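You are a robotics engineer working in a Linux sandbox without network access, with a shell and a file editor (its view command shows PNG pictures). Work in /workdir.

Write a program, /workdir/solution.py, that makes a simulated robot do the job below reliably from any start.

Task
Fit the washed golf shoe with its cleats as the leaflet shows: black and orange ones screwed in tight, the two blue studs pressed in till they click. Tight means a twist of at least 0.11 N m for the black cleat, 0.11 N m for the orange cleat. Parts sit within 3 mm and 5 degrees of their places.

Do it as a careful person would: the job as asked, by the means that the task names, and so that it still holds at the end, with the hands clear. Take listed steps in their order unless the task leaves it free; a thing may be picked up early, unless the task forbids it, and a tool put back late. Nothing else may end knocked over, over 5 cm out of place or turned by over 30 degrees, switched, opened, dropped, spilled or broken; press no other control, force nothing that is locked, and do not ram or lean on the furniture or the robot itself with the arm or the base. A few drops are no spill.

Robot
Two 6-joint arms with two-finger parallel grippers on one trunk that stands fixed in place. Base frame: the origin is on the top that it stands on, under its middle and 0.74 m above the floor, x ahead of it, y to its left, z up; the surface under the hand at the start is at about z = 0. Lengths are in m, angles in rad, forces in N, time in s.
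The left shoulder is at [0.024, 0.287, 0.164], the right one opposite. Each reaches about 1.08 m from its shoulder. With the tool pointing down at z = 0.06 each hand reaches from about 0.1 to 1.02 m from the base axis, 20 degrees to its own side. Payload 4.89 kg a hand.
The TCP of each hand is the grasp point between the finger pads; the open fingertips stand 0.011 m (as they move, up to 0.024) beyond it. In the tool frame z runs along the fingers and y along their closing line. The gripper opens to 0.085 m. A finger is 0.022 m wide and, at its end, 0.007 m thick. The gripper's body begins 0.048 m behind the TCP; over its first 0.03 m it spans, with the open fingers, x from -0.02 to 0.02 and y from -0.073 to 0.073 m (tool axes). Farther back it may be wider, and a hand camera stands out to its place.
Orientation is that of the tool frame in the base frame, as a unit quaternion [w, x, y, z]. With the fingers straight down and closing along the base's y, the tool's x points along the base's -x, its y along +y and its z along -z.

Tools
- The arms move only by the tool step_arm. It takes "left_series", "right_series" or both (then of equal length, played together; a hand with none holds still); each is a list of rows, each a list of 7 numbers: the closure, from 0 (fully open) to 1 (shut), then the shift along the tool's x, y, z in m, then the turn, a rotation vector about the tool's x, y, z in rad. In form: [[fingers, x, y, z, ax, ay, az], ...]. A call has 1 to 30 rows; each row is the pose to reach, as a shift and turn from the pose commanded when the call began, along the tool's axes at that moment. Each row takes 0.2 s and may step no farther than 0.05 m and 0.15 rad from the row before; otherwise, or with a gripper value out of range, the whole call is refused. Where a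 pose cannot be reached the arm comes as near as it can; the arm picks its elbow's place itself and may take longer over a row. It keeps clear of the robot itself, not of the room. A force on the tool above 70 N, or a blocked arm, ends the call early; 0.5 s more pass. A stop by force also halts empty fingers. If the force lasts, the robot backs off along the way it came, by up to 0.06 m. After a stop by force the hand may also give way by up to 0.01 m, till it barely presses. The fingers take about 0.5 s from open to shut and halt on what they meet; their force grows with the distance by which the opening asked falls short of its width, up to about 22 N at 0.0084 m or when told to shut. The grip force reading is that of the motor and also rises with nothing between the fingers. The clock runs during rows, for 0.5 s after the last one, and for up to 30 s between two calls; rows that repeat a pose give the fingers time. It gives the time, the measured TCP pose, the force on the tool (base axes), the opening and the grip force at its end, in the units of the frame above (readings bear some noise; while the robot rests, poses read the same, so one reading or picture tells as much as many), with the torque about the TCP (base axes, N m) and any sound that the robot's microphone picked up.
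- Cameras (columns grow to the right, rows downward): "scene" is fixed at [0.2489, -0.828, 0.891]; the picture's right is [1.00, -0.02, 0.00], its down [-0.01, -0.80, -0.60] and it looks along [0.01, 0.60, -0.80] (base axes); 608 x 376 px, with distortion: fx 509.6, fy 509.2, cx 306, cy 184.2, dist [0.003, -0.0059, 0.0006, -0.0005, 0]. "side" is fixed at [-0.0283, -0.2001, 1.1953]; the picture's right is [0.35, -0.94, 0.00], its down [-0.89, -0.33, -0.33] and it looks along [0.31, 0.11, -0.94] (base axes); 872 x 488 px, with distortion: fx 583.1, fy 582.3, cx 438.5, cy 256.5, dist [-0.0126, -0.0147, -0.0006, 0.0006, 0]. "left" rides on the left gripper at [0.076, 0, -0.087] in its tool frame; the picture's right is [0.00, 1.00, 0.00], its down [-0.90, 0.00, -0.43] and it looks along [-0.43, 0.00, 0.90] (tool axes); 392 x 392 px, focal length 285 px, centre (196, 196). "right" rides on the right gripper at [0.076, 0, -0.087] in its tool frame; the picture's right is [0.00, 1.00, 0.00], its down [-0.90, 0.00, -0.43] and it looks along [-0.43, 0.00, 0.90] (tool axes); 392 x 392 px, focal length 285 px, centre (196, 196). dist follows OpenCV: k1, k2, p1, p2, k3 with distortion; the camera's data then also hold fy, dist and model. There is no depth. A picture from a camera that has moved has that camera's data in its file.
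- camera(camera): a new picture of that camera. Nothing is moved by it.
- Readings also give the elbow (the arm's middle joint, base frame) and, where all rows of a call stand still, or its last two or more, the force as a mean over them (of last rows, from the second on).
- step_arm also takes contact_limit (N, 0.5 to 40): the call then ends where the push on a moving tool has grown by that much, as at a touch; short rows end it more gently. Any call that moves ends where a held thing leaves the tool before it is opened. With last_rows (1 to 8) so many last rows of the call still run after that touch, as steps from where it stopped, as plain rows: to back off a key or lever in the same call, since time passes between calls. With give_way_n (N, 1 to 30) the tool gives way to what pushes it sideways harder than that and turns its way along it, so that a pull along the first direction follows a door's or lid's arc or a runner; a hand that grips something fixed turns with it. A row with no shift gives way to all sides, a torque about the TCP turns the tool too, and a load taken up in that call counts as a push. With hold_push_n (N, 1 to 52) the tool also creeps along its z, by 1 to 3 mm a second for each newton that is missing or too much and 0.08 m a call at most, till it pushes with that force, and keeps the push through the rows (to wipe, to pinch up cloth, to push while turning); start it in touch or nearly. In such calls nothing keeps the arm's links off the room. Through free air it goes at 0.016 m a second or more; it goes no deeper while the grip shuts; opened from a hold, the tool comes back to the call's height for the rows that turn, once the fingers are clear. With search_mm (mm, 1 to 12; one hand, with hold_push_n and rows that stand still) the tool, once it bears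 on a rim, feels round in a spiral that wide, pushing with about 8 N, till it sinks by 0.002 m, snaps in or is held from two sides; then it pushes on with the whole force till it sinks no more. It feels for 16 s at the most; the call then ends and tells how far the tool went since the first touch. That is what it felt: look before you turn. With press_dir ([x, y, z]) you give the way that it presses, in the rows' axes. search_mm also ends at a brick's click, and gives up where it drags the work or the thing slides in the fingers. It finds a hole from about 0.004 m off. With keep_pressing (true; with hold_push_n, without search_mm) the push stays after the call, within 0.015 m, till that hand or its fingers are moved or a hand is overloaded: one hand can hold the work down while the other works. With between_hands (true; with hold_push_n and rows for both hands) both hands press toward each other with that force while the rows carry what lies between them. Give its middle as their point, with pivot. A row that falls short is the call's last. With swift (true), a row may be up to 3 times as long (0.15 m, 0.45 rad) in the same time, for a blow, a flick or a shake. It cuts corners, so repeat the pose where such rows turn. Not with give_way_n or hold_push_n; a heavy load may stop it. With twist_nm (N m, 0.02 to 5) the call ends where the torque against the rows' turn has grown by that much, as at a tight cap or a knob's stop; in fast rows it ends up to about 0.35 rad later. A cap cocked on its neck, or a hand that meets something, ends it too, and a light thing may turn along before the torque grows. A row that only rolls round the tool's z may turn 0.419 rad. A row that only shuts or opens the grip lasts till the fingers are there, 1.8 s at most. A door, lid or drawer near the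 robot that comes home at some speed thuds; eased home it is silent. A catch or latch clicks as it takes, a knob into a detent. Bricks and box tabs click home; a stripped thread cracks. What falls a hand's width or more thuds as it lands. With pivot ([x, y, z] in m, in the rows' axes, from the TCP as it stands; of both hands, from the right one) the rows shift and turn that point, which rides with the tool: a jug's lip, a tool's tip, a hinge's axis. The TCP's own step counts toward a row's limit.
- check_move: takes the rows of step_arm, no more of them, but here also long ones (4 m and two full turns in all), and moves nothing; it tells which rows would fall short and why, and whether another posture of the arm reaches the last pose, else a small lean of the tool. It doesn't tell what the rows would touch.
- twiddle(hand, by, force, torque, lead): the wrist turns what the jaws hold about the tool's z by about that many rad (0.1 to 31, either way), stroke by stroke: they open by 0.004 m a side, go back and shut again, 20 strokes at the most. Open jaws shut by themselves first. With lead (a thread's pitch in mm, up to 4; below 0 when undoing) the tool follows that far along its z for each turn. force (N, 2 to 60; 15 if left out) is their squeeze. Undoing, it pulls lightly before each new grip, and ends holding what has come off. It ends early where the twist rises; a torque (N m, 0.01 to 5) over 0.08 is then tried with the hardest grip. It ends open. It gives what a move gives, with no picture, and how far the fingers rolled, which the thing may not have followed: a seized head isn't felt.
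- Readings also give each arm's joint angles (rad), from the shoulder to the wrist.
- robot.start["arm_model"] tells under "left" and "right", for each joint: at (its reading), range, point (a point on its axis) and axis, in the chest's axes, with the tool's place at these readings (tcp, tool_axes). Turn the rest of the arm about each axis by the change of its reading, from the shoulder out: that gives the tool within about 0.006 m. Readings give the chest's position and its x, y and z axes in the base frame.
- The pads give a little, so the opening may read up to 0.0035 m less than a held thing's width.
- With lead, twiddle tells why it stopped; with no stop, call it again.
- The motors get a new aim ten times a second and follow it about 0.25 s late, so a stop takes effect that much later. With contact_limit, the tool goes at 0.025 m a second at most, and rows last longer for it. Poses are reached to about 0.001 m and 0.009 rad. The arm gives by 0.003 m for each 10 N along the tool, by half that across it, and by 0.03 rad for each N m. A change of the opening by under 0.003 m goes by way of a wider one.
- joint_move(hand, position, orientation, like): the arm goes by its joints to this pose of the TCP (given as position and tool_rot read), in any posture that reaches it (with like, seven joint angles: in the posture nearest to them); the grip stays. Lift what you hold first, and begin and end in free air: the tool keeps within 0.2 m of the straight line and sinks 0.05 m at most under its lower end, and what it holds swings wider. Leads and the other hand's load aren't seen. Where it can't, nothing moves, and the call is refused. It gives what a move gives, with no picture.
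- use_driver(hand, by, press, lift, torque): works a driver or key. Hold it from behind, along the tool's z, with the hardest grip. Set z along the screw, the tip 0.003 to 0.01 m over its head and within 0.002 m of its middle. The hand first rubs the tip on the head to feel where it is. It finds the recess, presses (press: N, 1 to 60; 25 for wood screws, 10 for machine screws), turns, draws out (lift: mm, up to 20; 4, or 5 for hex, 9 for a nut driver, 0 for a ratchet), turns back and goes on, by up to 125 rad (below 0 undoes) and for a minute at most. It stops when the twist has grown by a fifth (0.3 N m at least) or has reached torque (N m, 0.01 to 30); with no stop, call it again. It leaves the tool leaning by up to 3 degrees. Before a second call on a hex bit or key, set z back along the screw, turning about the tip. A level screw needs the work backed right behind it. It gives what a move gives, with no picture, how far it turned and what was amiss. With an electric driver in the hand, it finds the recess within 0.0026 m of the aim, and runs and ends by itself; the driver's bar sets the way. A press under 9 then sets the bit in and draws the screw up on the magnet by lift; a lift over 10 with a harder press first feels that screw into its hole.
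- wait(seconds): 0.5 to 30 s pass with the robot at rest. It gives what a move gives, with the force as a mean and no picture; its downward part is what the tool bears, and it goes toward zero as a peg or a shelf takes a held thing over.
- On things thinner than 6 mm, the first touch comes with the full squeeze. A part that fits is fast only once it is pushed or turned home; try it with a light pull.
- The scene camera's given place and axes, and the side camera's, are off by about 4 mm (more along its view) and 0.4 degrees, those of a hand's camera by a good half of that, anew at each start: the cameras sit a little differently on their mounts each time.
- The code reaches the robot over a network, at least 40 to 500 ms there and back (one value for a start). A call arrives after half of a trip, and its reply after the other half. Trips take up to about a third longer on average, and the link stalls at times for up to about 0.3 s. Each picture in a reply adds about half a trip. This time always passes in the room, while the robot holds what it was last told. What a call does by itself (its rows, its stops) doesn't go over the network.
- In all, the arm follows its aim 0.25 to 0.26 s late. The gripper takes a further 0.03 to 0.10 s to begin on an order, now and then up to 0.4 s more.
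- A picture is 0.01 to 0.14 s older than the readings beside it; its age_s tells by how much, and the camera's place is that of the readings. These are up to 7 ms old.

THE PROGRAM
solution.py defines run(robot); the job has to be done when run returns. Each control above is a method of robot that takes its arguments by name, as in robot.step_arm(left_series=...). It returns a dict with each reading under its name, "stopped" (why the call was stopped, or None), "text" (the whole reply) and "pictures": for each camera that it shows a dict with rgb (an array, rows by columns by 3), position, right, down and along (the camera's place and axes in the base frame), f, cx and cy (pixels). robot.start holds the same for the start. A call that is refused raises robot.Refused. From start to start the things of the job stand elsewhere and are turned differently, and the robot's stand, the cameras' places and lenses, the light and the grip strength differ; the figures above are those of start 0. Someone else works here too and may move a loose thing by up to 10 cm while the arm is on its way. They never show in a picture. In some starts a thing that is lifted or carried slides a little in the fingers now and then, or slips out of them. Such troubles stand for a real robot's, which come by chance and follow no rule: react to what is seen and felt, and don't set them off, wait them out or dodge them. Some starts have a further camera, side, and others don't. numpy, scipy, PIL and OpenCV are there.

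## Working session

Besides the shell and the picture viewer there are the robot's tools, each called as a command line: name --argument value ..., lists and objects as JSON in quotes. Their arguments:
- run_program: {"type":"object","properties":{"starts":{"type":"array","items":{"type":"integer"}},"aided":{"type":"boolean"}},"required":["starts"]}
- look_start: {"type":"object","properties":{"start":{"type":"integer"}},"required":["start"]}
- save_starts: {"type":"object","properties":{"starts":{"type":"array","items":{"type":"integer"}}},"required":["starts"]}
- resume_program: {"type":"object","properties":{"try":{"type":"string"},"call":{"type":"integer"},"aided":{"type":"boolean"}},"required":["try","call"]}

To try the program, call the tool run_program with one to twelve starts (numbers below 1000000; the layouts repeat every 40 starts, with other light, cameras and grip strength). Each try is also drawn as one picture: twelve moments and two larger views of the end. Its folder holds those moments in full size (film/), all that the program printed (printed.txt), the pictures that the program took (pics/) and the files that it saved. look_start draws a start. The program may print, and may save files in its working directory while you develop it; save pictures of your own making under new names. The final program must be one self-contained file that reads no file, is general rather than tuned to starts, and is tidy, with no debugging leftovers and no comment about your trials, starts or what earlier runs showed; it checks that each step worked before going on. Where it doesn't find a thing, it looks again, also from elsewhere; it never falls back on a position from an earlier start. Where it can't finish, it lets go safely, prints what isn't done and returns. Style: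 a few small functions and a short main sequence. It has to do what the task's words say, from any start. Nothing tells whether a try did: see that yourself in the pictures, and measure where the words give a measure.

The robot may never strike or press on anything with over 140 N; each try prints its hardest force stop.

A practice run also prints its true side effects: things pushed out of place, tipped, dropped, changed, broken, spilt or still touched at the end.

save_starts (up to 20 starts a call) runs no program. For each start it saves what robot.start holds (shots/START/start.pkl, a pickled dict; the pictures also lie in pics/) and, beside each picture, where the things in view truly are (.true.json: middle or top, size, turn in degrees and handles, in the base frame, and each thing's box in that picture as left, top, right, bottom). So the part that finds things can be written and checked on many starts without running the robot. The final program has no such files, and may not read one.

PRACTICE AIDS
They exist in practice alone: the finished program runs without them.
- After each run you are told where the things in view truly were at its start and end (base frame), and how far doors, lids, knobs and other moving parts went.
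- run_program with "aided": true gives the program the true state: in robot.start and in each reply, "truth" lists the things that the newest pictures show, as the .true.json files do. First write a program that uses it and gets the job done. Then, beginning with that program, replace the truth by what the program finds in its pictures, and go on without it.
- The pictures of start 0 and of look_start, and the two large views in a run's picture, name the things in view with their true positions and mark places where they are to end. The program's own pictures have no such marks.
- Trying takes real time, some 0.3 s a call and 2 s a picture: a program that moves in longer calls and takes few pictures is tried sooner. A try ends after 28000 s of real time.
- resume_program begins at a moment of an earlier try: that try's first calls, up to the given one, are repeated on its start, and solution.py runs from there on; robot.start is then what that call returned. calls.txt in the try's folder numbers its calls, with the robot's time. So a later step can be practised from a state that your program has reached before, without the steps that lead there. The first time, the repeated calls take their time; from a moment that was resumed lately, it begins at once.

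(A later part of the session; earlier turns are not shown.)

```bash
cd /workdir; cut -c1-220 runs/020_start119/out.txt | head -230
```

```text
shoe 0.3974939
leaflet 0.79406905 [ 0.4 -0.2  0. ] 6.5
carton 0.90909094 [0.6 0.6 0. ]
calib [-2.2  0.9 -0.2  3.1  0.1 -4.3 -3.2  2.6 -0.4 -1.3 -1.  -2.8 -1.2  2.9 -0.8 -3.1  3. ] 3569 0.1831347354788798
rack 0.84551245 [0.2 0.3 0. ] 0.0
rack 0.79055256 [ 0.2 -0.1  0. ] 18.0
parts bla [270  18  11] 0.99; bla [328  32  11] 0.99; bla [136 130  11] 0.97; bla [222 -33  11] 0.94; ora [ 118 -195   11] 1.04; ora [264 458  11] 1.01; blu [202  40  11] 1.04; blu [ 268 -267   11] 1.02;
== black [229.5  47.8 157.6] t=119.6
  fit black [136.5 129.8  10.1] tilt 2 score 0.73 22 2 TRUE d [-0.5 -0.2  0.1] tilt 0
  close_in left cost 1.3 at [136.6 129.8  32.6] z [  -0.   -0. -100.] t=164.2
    shows 24 off 0.2 [-0.1  0.2  0.2] score 0.76
  settled [-0.2  0.3 -0.3]
  gripped 23.2 load [-0.3  0.  22.2] [ 0.  0. -1.] 25 TRUE d [-0.4 -0.2  0. ] tilt 0
  close_in left cost 1.0 at [229.5  47.8 190.1] z [   0.    0. -100.] t=178.2
    shows 26 off 0.4 [-0.3  0.9  3.4] score 0.65
  feel [0.9 0.3 0.6] f [0.2 0.3 0. ]
  feel [-0.3  0.4 -2.6] f [-0.1 -0.9  0.6]
   [79|254.5] twid fingers rolled: 18.326 strokes: 7
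  screwed [229.7  48.3 186.6] 0.0349
   [80|274.5] twid fingers rolled: 0.209 strokes: 2 stopped: the twist at the wrist rose to the torque asked for
  screwed [230.   47.9 186.5] 0.0349
  fit black [229.4  48.3 162.6] tilt 2 score 0.59 27 2 TRUE d [-0.6  0.3  0.6] tilt 0
== black [285.5  48.  157.6] t=285.6
  fit black [270.4  17.8  10.1] tilt 1 score 0.63 29 2 TRUE d [ 0.4 -0.2  0.1] tilt 0
  close_in right cost 9.5 at [280.3   5.2  26.2] z [-49.9  74.9 -43.7] t=331.6
    shows 31 off 0.2 [ 0.2 -0.2 -1.2] score 0.67
  settled [-0.5  0.   1. ]
  gripped 24.2 load [-8.5  0.  21.5] [ 0.9 -0.  -0.4] 32 TRUE d [ 0.5 -0.2  0. ] tilt 0
  close_in right cost 1.2 at [ 392.7 -515.3   27.2] z [-15.6  88.3 -44.3] t=354.3
  put down [-0.7  0.2  0.4] tilt 0
   [112|381.7] step the right forearm leant on something, up to 4 N
  fit black [328.4  31.4  10.2] tilt 1 score 0.65 33 2 TRUE d [0.4 0.4 0.2] tilt 0
  close_in right cost 5.6 at [334.3  33.7  31.1] z [-39.2 -15.8 -90.6] t=402.1
    shows 35 off 0.4 [-0.3  0.4 -0.6] score 0.65
  settled [0.5 0.1 0.1]
  gripped 23.1 load [ 2.6  0.  21.9] [-0.4  0.  -0.9] 36 TRUE d [0.2 0.4 0. ] tilt 1
  close_in right cost 1.8 at [ 331.2 -236.9   30.9] z [ -7.4  41.9 -90.5] t=425.0
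  put down [-0.3  0.6  0. ] tilt 0
  fit black [222.2 -34.8  11.3] tilt 42 score 0.62 37 2 TRUE d [-0.8  0.2  0.3] tilt 42
  fit black [222.3 -34.7  11.3] tilt 40 score 0.58 37 3 TRUE d [-0.7  0.3  0.3] tilt 42
  close_in left cost 8.6 at [213.  -41.8  30.9] z [ 40.8  51.1 -75.6] t=500.2
    shows 40 off 0.2 [-0.2  0.1  1.2] score 0.65
  stopped [ 0.1 -2.3  0.4] f [-0.7  0.3  1.5]
Trying again: the fingers met something on their way to the black part.
  fit black [ 389.8 -499.7   10.1] tilt 1 score 0.68 41 2 TRUE d [-0.2  0.3  0.1] tilt 0
  close_in right cost 1.7 at [ 389.8 -499.7   32.6] z [   0.    0. -100.] t=540.7
    shows 43 off 0.1 [ 0.1 -0.1 -1.1] score 0.77
  settled [-0.6 -1.1 -1. ]
  gripped 23.6 load [-0.2  0.  21.4] [ 0.  0. -1.] 44 TRUE d [-0.2  1.3  0. ] tilt 2
  close_in right cost 1.2 at [285.5  48.  190.1] z [   0.    0. -100.] t=560.6
    shows 45 off 0.3 [0.1 0.4 0.7] score 0.63
  feel [0.4 0.7 0.4] f [-1.2 -0.4  0.5]
  feel [ 0.1 -0.1 -2.6] f [ 0.5 -0.8  0.8]
   [183|643.0] twid fingers rolled: 18.5 strokes: 7
  screwed [285.6  47.8 184.1] 0.0347
   [184|662.3] twid fingers rolled: 0.192 strokes: 2 stopped: the twist at the wrist rose to the torque asked for
  screwed [285.7  48.  184.3] 0.0347
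  fit black [285.6  48.1 162.7] tilt 0 score 0.67 46 2 TRUE d [-0.4  0.1  0.7] tilt 0
== black [227.   -2.2 156.9] t=673.5
  fit black [ 329.9 -229.2   10.5] tilt 0 score 0.68 48 2 TRUE d [-0.1 -0.2  0.5] tilt 0
  close_in right cost 1.6 at [ 329.9 -229.2   33. ] z [  -0.    0. -100.] t=696.1
    shows 50 off 0.3 [-0.2 -0.2 -0.2] score 0.76
  settled [-0.4  1.1 -0.4]
  gripped 23.6 load [ 0.8  0.  22.1] [-0.  0. -1.] 51 TRUE d [ 0.9 -0.3  0. ] tilt 2
  close_in right cost 1.1 at [227.   -2.2 189.4] z [   0.    0. -100.] t=714.8
    shows 52 off 0.7 [-0.   0.6 -0.5] score 0.56
  feel [ 0.  -0.1  0. ] f [-0.2 -0.8 -0.1]
  feel [ 0.2  0.4 -2.3] f [ 0.4 -0.6  0.8]
   [216|796.5] twid fingers rolled: 18.012 strokes: 8 stopped: the twist at the wrist rose to the torque asked for
  screwed [226.8  -2.3 184.8] 0.0347
  fit black [227.   -2.  162.2] tilt 1 score 0.61 53 2 TRUE d [-0.   0.   1.2] tilt 0
== black [283.   -2.  156.9] t=809.1
  fit black [222.4 -34.6  11.2] tilt 42 score 0.62 55 2 TRUE d [-0.6  0.4  0.2] tilt 42
  fit black [222.5 -34.7  11.2] tilt 42 score 0.61 55 3 TRUE d [-0.5  0.3  0.2] tilt 42
  close_in left cost 10.4 at [219.2 -43.8  30.4] z [  9.3  66.4 -74.2] t=867.4
    shows 58 off 0.4 [-0.3 -0.2  0.7] score 0.67
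  settled [0.2 0.2 0. ]
  gripped 23.5 load [-6.2  0.  20.4] [ 1.  -0.  -0.2] 59 TRUE d [-0.7  0.4  0.3] tilt 42
  close_in left cost 2.1 at [398.1 294.   24.3] z [-45.6 -79.  -40.8] t=890.6
  put down [-0.3 -0.3  0. ] tilt 14
  fit black [387.3 275.4  10. ] tilt 31 score 0.59 60 2 TRUE d [-0.7 -0.6  1. ] tilt 30
  fit black [387.3 275.2   9.7] tilt 30 score 0.62 60 3 TRUE d [-0.7 -0.8  0.7] tilt 30
  close_in right cost 5.3 at [387.7 275.   32.2] z [  -1.8    0.6 -100. ] t=950.9
    shows 63 off 0.0 [-0.   0.  -2.9] score 0.65
  settled [-0.2 -0.  -0.1]
  gripped 23.1 load [-0.2  0.  22.3] [ 0.5 -0.  -0.9] 64 TRUE d [ 0.3 -0.8  0.7] tilt 30
  close_in right cost 1.6 at [ 400.3 -503.8   29.4] z [-47.2  17.2 -86.5] t=976.0
  put down [ 0.3 -0.2  0.2] tilt 0
  fit black [ 390.6 -500.3   10.4] tilt 1 score 0.62 65 2 TRUE d [-0.4 -0.3  0.4] tilt 0
  close_in right cost 2.5 at [ 390.7 -500.4   32.9] z [   0.    0. -100.] t=1006.5
    shows 67 off 0.0 [-0.  -0.  -0.2] score 0.71
  settled [ 0.3 -0.6  0.6]
  gripped 23.8 load [ 0.6  0.  23.1] [ 0.  0. -1.] 68 TRUE d [-0.4 -0.4  0. ] tilt 0
  close_in right cost 1.2 at [283.   -2.  189.4] z [   0.    0. -100.] t=1026.4
    shows 69 off 0.2 [0.1 0.3 0.6] score 0.61
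  feel [0.1 0.2 0.4] f [ 0.2 -0.9  0.4]
  feel [ 0.1  0.1 -2.6] f [0.6 0.3 0.1]
   [298|1101.2] twid fingers rolled: 18.326 strokes: 7
  screwed [283.   -1.4 185.5] 0.0348
   [299|1121.8] twid fingers rolled: 0.471 strokes: 2 stopped: the twist at the wrist rose to the torque asked for
  screwed [282.8  -1.1 185.2] 0.0348
  fit black [283.2  -1.8 161.9] tilt 2 score 0.62 70 2 TRUE d [0.2 0.2 0.9] tilt 0
== orange [233.1 137.9 157.6] t=1133.6
  fit orange [ 117.7 -196.3   10.1] tilt 1 score 0.68 72 2 TRUE d [-0.3  0.7  0.1] tilt 0
  close_in left cost 1.7 at [ 117.7 -196.4   32.5] z [   0.    0. -100.] t=1171.5
    shows 74 off 0.4 [-0.4  0.  -3. ] score 0.79
  settled [-0.1 -0.2  0.4]
  gripped 23.1 load [ 0.5  0.  23.1] [ 0. -0. -1.] 75 TRUE d [0.5 0.6 0. ] tilt 0
  close_in left cost 1.1 at [233.1 137.9 190.1] z [   0.    0. -100.] t=1190.3
    shows 76 off 0.5 [0.2 1.  2.9] score 0.58
  feel [-0.1 -1.1  0.3] f [0.  0.1 0.2]
  feel [ 0.1  0.4 -2.4] f [-0.2 -0.1  0.6]
   [336|1267.3] twid fingers rolled: 18.5 strokes: 7
  screwed [233.4 137.6 185.7] 0.0349
   [337|1286.7] twid fingers rolled: 0.192 strokes: 2 stopped: the twist at the wrist rose to the torque asked for
  screwed [233.5 137.8 185.6] 0.0349
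  fit orange [233.3 138.3 162.6] tilt 1 score 0.59 77 2 TRUE d [0.3 0.3 0.6] tilt 0
== orange [282.1 138.  157.6] t=1298.2
  fit orange [265.4 457.4  10.4] tilt 0 score 0.64 79 2 TRUE d [ 0.4 -0.6  0.4] tilt 0
  close_in left cost 4.4 at [269.3 456.8  32.1] z [-25.6   3.6 -96.6] t=1321.7
    shows 81 off 0.8 [ 0.2 -1.  -2.6] score 0.82
  settled [ 0.1 -0.3 -0.5]
  gripped 23.6 load [-1.5  0.  21.6] [ 0.3  0.  -1. ] 82 TRUE d [0.1 0.5 0. ] tilt 1
  close_in left cost 1.2 at [393.8 278.6  31.3] z [-23.7   8.6 -96.8] t=1339.9
  put down [ 0.  -0.2  0.1] tilt 0
  fit orange [388.7 280.2  10.4] tilt 1 score 0.70 83 2 TRUE d [-0.3  0.2  0.4] tilt 0
  close_in left cost 1.9 at [388.8 280.2  32.9] z [   0.    0. -100.] t=1367.9
    shows 85 off 0.1 [-0.1 -0.1 -2. ] score 0.81
  settled [-0.4  0.1  0. ]
  gripped 23.2 load [-0.1  0.  22.5] [ 0. -0. -1.] 86 TRUE d [0.8 0.3 0. ] tilt 1
  close_in left cost 1.2 at [282.1 138.  190.1] z [   0.    0. -100.] t=1384.5
    shows 87 off 0.0 [0. 0. 0.] score 0.55
  feel [-1.1  0.2  0.6] f [0.2 0.2 0. ]
   [392|1406.4] step heard: pop stopped in row 5 (left hand): the force on the tool changed by as much as was asked; the commanded pose now lies on the row's line, as far along as the tool got
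  feel [ 0.3  0.1 -1. ] f [ 0.6 -0.3  0.9]
  feel [ 0.2  0.9 -5.5] f [0.2 0.5 1.7]
   [398|1438.9] twid fingers rolled: 2.321 strokes: 3 stopped: the grip shut on nothing
  screwed [282.8 139.8 192.8] 0.0
  fit orange [280.6 140.1 159. ] tilt 4 score 0.56 88 2 TRUE d [-0.4  0.1  0. ] tilt 4
  close_in left cost 4.2 at [281.  139.9 181.5] z [   0.    0. -100.] t=1457.4
   [410|1506.4] twid fingers rolled: 8.203 strokes: 4 stopped: the grip shut on nothing
  screwed [281.6 141.4 191.2] 0.0003
  fit orange [280.8 141.3 157.3] tilt 4 score 0.64 90 2 TRUE d [-0.2  0.3  0.3] tilt 4
  fit orange [281.  140.9 158.1] tilt 4 score 0.65 92 2 TRUE d [ 0.  -0.1  1.1] tilt 4
  close_in left cost 4.7 at [280.1 141.6 181.2] z [   0.2    0.2 -100. ] t=1540.1
    shows 94 off 0.4 [-0.2 -0.4 -0.3] score 0.67
  settled [-0.2 -0.1 -0.3]
  gripped 23.4 load [-1.5  0.  23. ] [ 0.  0. -1.] 95 TRUE d [-0.  -0.4  1. ] tilt 4
   [432|1557.3] step stopped in row 4 (left hand): the held thing left the tool; the commanded pose is now the measured one
   the left arm was held up on its way
Trying again: the orange part has slipped out of the fingers.
parts blu [202  40  11] 1.04; blu [ 268 -267   11] 1.02; bla [400 -17  11] 0.74; bla [  72 -613   11] 0.69; bla [488 766  11] 0.63; bla [396  34  11] 0.60; bla [404 764  11] 0.54; bla [ 104 -501   11] 0.54; bla [302 762 
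leaflet 0.7965934 [ 0.4 -0.2  0. ] 6.5
carton 0.8986938 [0.6 0.7 0. ]
rack 0.8591276 [0.2 0.3 0. ] 0.0
rack 0.7816548 [ 0.2 -0.1  0. ] 19.999999999999996
parts blu [202  40  11] 1.04; blu [ 268 -267   11] 1.02; bla [400 -17  11] 0.74; bla [  72 -613   11] 0.69; bla [488 766  11] 0.63; bla [396  34  11] 0.60; bla [404 764  11] 0.54; bla [ 104 -501   11] 0.54; bla [302 762 
  fit orange [288.5 157.  157.1] tilt 3 score 0.67 121 2 TRUE d [ 0.5 -0.   0.1] tilt 3
  close_in right cost 8.5 at [288.7 157.4 180.4] z [  -0.1   -0.1 -100. ] t=1733.7
    shows 123 off 0.3 [ 0.3  0.1 -4.7] score 0.62
  settled [-0.  -0.1 -0.1]
  gripped 23.2 load [ 0.3  0.  23.4] [ 0.  0. -1.] 124 TRUE d [ 0.5 -0.1  0. ] tilt 3
  close_in right cost 0.9 at [282.1 138.  190.1] z [   0.    0. -100.] t=1746.2
    shows 125 off 1.6 [-1.6 -0.3 -2. ] score 0.52
  feel [0.6 1.2 8.3] f [ 0.5  1.  -2.9]
  feel [-0.1  0.5  0.5] f [ 0.4 -0.4 -2.7]
  feel [-0.4  0.7  4.9] f [ 0.3 -0.5 -2.3]
  feel [ 0.2 -0.4  5. ] f [ 0.5  0.9 -2.8]
  feel [ 0.7  0.6 -0.9] f [-0.4 -0.7 -2.9]
  feel [0.9 0.7 5.9] f [ 0.9  0.1 -3.1]
  feel [0.4 0.1 5. ] f [ 0.1  0.  -3.3]
  feel [-0.1  0.7  1.6] f [-0.1 -0.5 -2.7]
Trying again: the orange part didn't go into its socket.
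   [558|1821.1] step stopped in row 4 (right hand): the held thing left the tool; the commanded pose is now the measured one
   the right arm was held up on its way
Trying again: the orange part has slipped out of the fingers.
parts blu [202  40  11] 1.04; blu [ 268 -267   11] 1.02; bla [400 -17  11] 0.74; bla [  72 -613   11] 0.69; bla [488 766  11] 0.63; bla [396  34  11] 0.60; bla [404 764  11] 0.54; bla [ 104 -501   11] 0.54; bla [302 762 
  fit orange [290.3 143.4 158.8] tilt 46 score 0.51 129 2 TRUE d [ 0.3 -0.6  0.8] tilt 44
  fit orange [290.8 143.4 159.2] tilt 45 score 0.46 129 3 TRUE d [ 0.8 -0.6  1.2] tilt 44
  close_in left cost 6.3 at [289.  143.4 182.6] z [   0.1    0.3 -100. ] t=1882.1
    shows 132 off 0.9 [ 0.8  0.3 -1.7] score 0.34
  settled [ 1.1 -0.  -0.2]
  gripped 23.2 load [-0.7  0.  23.5] [-0.7  0.  -0.7] 133 TRUE d [ 0.8 -0.6  1.2] tilt 44
Trying again: the orange part has slipped out of the fingers.
parts blu [202  40  11] 1.04; blu [ 268 -267   11] 1.02; bla [400 -17  11] 0.74; bla [  72 -613   11] 0.69; bla [488 766  11] 0.63; bla [396  34  11] 0.60; bla [404 764  11] 0.54; bla [ 104 -501   11] 0.54; bla [302 762 
  fit orange [159.6 543.7  -3.4] tilt 102 score -82.51 137 2 TRUE d [-137.4  396.7 -159.4] tilt 47
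  fit orange [173.9 486.4   1.2] tilt 131 score -59.82 139 2 TRUE d [-123.1  339.4 -154.8] tilt 47
  fit orange [220.1 445.1   1.4] tilt 132 score -40.95 141 2 TRUE d [-111.9  298.1 -119.6] tilt 47
  fit orange [298.3 146.7 157.1] tilt 53 score 0.45 143 2 TRUE d [ 1.3 -0.3  1.1] tilt 47
  fit orange [297.9 146.8 157.1] tilt 51 score 0.46 143 3 TRUE d [ 0.9 -0.2  1.1] tilt 47
  close_in left cost 6.0 at [315.2 147.4 171.5] z [-77.   -3.2 -63.7] t=1996.4
    shows 146 off 0.2 [-0.2 -0.2 -0.3] score 0.57
  settled [-0.4  0.1  0.1]
  gripped 23.4 load [ 0.1  0.  21.8] [-0.1  0.  -1. ] 147 TRUE d [ 0.8 -0.1  1.2] tilt 47
   [624|2013.3] step stopped in row 5 (left hand): the held thing left the tool; the commanded pose is now the measured one
   the left arm was held up on its way
Trying again: the orange part has slipped out of the fingers.
parts blu [202  40  11] 1.04; blu [ 268 -267   11] 1.02; bla [400 -17  11] 0.74; bla [  72 -613   11] 0.69; bla [488 766  11] 0.63; bla [396  34  11] 0.60; bla [404 764  11] 0.54; bla [ 104 -501   11] 0.54; bla [302 762 
  fit orange [135.1 582.5   0.2] tilt 72 score -26.84 151 2 TRUE d [-171.9  439.5 -157.8] tilt 52
  fit orange [257.3 736.3  -3.8] tilt 101 score -55.68 153 2 TRUE d [ -81.7  593.3 -123.8] tilt 52
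leaflet 0.7816402 [ 0.4 -0.2  0. ] 6.5
carton 0.9013029 [0.6 0.7 0. ]
rack 0.8730557 [0.2 0.3 0. ] 0.0
rack 0.7936462 [ 0.2 -0.1  0. ] 19.999999999999996
parts blu [202  40  11] 1.04; blu [ 268 -267   11] 1.02; bla [400 -17  11] 0.74; bla [  72 -613   11] 0.69; bla [488 766  11] 0.63; bla [396  34  11] 0.60; bla [404 764  11] 0.54; bla [ 104 -501   11] 0.54; bla [302 762 
  fit orange [309.3 142.1 159.4] tilt 57 score 0.43 177 2 TRUE d [ 2.3 -0.9  1.4] tilt 52
  fit orange [307.8 143.1 158.1] tilt 52 score 0.44 177 3 TRUE d [0.8 0.1 0.1] tilt 52
  close_in left cost 4.0 at [324.5 141.5 172.3] z [-76.7  16.7 -61.9] t=2209.6
    shows 180 off 0.2 [-0.2 -0.5 -4.5] score 0.49
  settled [ 0.1  0.2 -0.8]
  gripped 23.9 load [-2.2  0.  21.5] [ 0. -0. -1.] 181 TRUE d [0.8 0.1 0.1] tilt 52
   [708|2227.2] step stopped in row 4 (left hand): the held thing left the tool; the commanded pose is now the measured one
   the left arm was held up on its way
Trying again: the orange part has slipped out of the fingers.
parts blu [202  40  11] 1.04; blu [ 268 -267   11] 1.02; bla [400 -17  11] 0.74; bla [  72 -613   11] 0.69; bla [488 766  11] 0.63; bla [396  34  11] 0.60; bla [404 764  11] 0.54; bla [ 104 -501   11] 0.54; bla [302 762 
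  fit orange [250.9 690.4   0.5] tilt 59 score -46.16 185 2 TRUE d [ -89.1  544.4 -119.5] tilt 52
leaflet 0.7991427 [ 0.4 -0.2  0. ] 6.5
carton 0.8991077 [0.6 0.7 0. ]
rack 0.8803452 [0.2 0.3 0. ] 0.0
rack 0.7950431 [ 0.2 -0.1  0. ] 19.999999999999996
parts blu [202  40  11] 1.04; blu [ 268 -267   11] 1.02; bla [400 -17  11] 0.74; bla [  72 -613   11] 0.69; bla [488 766  11] 0.63; bla [396  34  11] 0.60; bla [404 764  11] 0.54; bla [ 104 -501   11] 0.54; bla [302 762 
leaflet 0.78921807 [ 0.4 -0.2  0. ] 6.5
carton 0.8801784 [0.6 0.7 0. ]
rack 0.8636124 [0.2 0.3 0. ] 0.0
rack 0.81058115 [ 0.2 -0.1  0. ] 19.999999999999996
parts blu [202  40  11] 1.04; blu [ 268 -267   11] 1.02; bla [400 -17  11] 0.74; bla [  72 -613   11] 0.69; bla [488 766  11] 0.63; bla [396  34  11] 0.60; bla [404 764  11] 0.54; bla [ 104 -501   11] 0.54; bla [302 762 
parts blu [202  40  11] 1.04; blu [ 268 -267   11] 1.02; bla [400 -17  11] 0.74; bla [  72 -613   11] 0.69; bla [488 766  11] 0.63; bla [396  34  11] 0.60; bla [404 764  11] 0.54; bla [ 104 -501   11] 0.54; bla [302 762 
parts blu [202  40  11] 1.04; blu [ 268 -267   11] 1.02; bla [400 -17  11] 0.74; bla [  72 -613   11] 0.69; bla [488 766  11] 0.63; bla [396  34  11] 0.60; bla [404 764  11] 0.54; bla [ 104 -501   11] 0.54; bla [302 762 
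parts blu [202  40  11] 1.04; blu [ 268 -267   11] 1.02; bla [400 -17  11] 0.74; bla [  72 -613   11] 0.69; bla [488 766  11] 0.63; bla [396  34  11] 0.60; bla [404 764  11] 0.54; bla [ 104 -501   11] 0.54; bla [302 762 
parts blu [202  40  11] 1.04; blu [ 268 -267   11] 1.02; bla [400 -17  11] 0.74; bla [  72 -613   11] 0.69; bla [488 766  11] 0.63; bla [396  34  11] 0.60; bla [404 764  11] 0.54; bla [ 104 -501   11] 0.54; bla [302 762 
```

```bash
cd /workdir; cut -c1-250 runs/020_start41/out.txt; echo; tail -32 runs/020_start51/out.txt | cut -c1-220
```

```text
   [3|10.4] step the right upper arm leant on something, up to 5 N
   [5|13.8] step the right upper arm leant on something, up to 43 N heard: pop hardest press of base, trunk or arm so far: 41 N
   [7|17.1] step hardest press of base, trunk or arm so far: 41 N
   [9|20.6] step hardest press of base, trunk or arm so far: 41 N
   [11|24.5] step hardest press of base, trunk or arm so far: 41 N
   [12|27.8] step hardest press of base, trunk or arm so far: 41 N
   [13|31.4] step hardest press of base, trunk or arm so far: 41 N
   [15|33.9] step hardest press of base, trunk or arm so far: 41 N
   [17|37.4] step hardest press of base, trunk or arm so far: 41 N
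   [19|40.9] step hardest press of base, trunk or arm so far: 41 N
shoe 0.21216497
leaflet 0.7957979 [ 0.4 -0.4  0. ] 5.0
carton 0.90909094 [0.5 0.4 0. ]
   [21|54.7] step hardest press of base, trunk or arm so far: 41 N
   [23|58.2] step hardest press of base, trunk or arm so far: 41 N
   [25|61.8] step hardest press of base, trunk or arm so far: 41 N
   [27|66.9] step hardest press of base, trunk or arm so far: 41 N
   [29|69.3] step hardest press of base, trunk or arm so far: 41 N
   [31|73.2] step hardest press of base, trunk or arm so far: 41 N
   [32|76.5] step hardest press of base, trunk or arm so far: 41 N
   [34|80.9] step hardest press of base, trunk or arm so far: 41 N
   [35|84.7] step hardest press of base, trunk or arm so far: 41 N
   no free way for the right arm
   no free way for the right arm
   no free way for the right arm
   no free way for the right arm
   no free way for the right arm
   no free way for the right arm
   no free way for the right arm
   no free way for the right arm
   no free way for the right arm
   no free way for the right arm
   no free way for the right arm
   no free way for the right arm
   no free way for the right arm
   no free way for the right arm
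   no free way for the right arm
   no free way for the right arm
   no free way for the right arm
   no free way for the right arm
   no free way for the right arm
   no free way for the right arm
   no free way for the right arm
calib [   1.5    1.8    1.2 -109.5   -0.    -0.    -0.    -0.    -0.    -0.    -0.   -15.7   37.1  -88.8   10.4    9.6  -12.2] 962 0.49439318057937964
   [36|119.0] step hardest press of base, trunk or arm so far: 41 N
   [37|123.0] step hardest press of base, trunk or arm so far: 41 N
   [39|126.6] step hardest press of base, trunk or arm so far: 41 N
   [41|130.2] step hardest press of base, trunk or arm so far: 41 N
   [43|135.3] step hardest press of base, trunk or arm so far: 41 N
   [45|137.8] step hardest press of base, trunk or arm so far: 41 N
   [47|141.7] step hardest press of base, trunk or arm so far: 41 N
   [48|144.9] step hardest press of base, trunk or arm so far: 41 N
   [50|149.1] step hardest press of base, trunk or arm so far: 41 N
   [51|152.9] step hardest press of base, trunk or arm so far: 41 N
   no free way for the right arm
   no free way for the right arm
   no free way for the right arm
   no free way for the right arm
   no free way for the right arm
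   no free way for the right arm
   no free way for the right arm
   no free way for the right arm
   no free way for the right arm
   no free way for the right arm
   no free way for the right arm
   no free way for the right arm
   no free way for the right arm
   no free way for the right arm
   no free way for the right arm
   no free way for the right arm
   no free way for the right arm
   no free way for the right arm
   no free way for the right arm
   no free way for the right arm
   no free way for the right arm
calib [ -0.3  -0.4  -1.1  32.5  -0.   -0.    0.   -0.    0.   -0.   -0.  -29.4  43.1 -43.2  11.6  11.6  -8.9] 1436 0.3943863709547415
Stopped: the sockets couldn't be measured.
Not done: black in middle 1, black in middle 2, black in front 1, black in front 2, orange in heel 1, orange in heel 2, blue in heel, blue in toe

  gripped 17.9 load [-0.3  0.  22.2] [ 0. -0. -1.] 119 TRUE d [-0.6  0.   0. ] tilt 0
  close_in right cost 1.1 at [257.7 -18.  189. ] z [   0.    0. -100.] t=1952.8
    shows 120 off 0.8 [-0.6  0.5  5.2] score 0.42
  feel [-0.  -0.2  0. ] f [ 0.3 -0.1  1. ]
   [483|1976.4] step heard: snap stopped in row 8 (right hand): the force on the tool changed by as much as was asked; the commanded pose now lies on the row's line, as far along as the tool got
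  feel [ 0.4  0.1 -5.7] f [0.4 0.8 0.3]
  pressed [258.  -18.1 183. ] f [-0.4  0.5  0.4]
  fit blue [258.  -18.2 160.8] tilt 0 score 0.52 121 2 TRUE d [-0.  -0.2 -0.2] tilt 0
== blue [ 252.4 -244.   150.2] t=1993.0
  fit blue [ 216.6 -312.     8.2] tilt 2 score 0.59 123 2 TRUE d [-0.4 -0.  -0.8] tilt 0
  close_in right cost 5.4 at [ 227.4 -318.4   25.7] z [-66.   39.  -64.3] t=2025.6
    shows 125 off 0.2 [-0.  -0.2 -0.2] score 0.58
  settled [ 0.3 -0.2  0.1]
  gripped 18.1 load [-5.   0.  21.1] [ 0.8  0.  -0.6] 126 TRUE d [-0.6  0.1 -1. ] tilt 0
  close_in right cost 1.6 at [ 426.5 -188.7   26.4] z [-38.4 -66.4 -64.2] t=2046.1
  put down [-0.1  0.1 -0.7] tilt 0
  fit blue [ 420.2 -200.2    8.2] tilt 3 score 0.62 127 2 TRUE d [ 0.2 -0.2 -0.8] tilt 0
  close_in right cost 1.9 at [ 420.  -200.2   31.1] z [   0.    0. -100.] t=2076.4
    shows 129 off 0.2 [-0.2  0.2 -0. ] score 0.74
  settled [ 0.  -0.1 -0.4]
  gripped 17.9 load [-0.2  0.  22.1] [ 0. -0. -1.] 130 TRUE d [ 0.2 -0.2  0. ] tilt 1
  close_in right cost 3.7 at [ 252.4 -244.   181.7] z [   0.    0. -100.] t=2091.0
    shows 131 off 0.2 [-0.1  0.4  2.9] score 0.45
  feel [0.8 1.  0.5] f [0.3 0.6 0.4]
   [527|2106.4] step heard: snap stopped in row 8 (right hand): the force on the tool changed by as much as was asked; the commanded pose now lies on the row's line, as far along as the tool got
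  feel [-0.1 -0.4 -5.7] f [0.  0.3 0.9]
  pressed [ 252.1 -244.6  176. ] f [-0.2 -0.9 -0.5]
  fit blue [ 252.7 -244.3  154. ] tilt 2 score 0.51 132 2 TRUE d [-0.3 -0.3  0. ] tilt 0
While clearing away: no free way for the right arm.
While clearing away: no free way for the right arm.
While clearing away: no free way for the right arm.
All cleats and studs are fitted.
```

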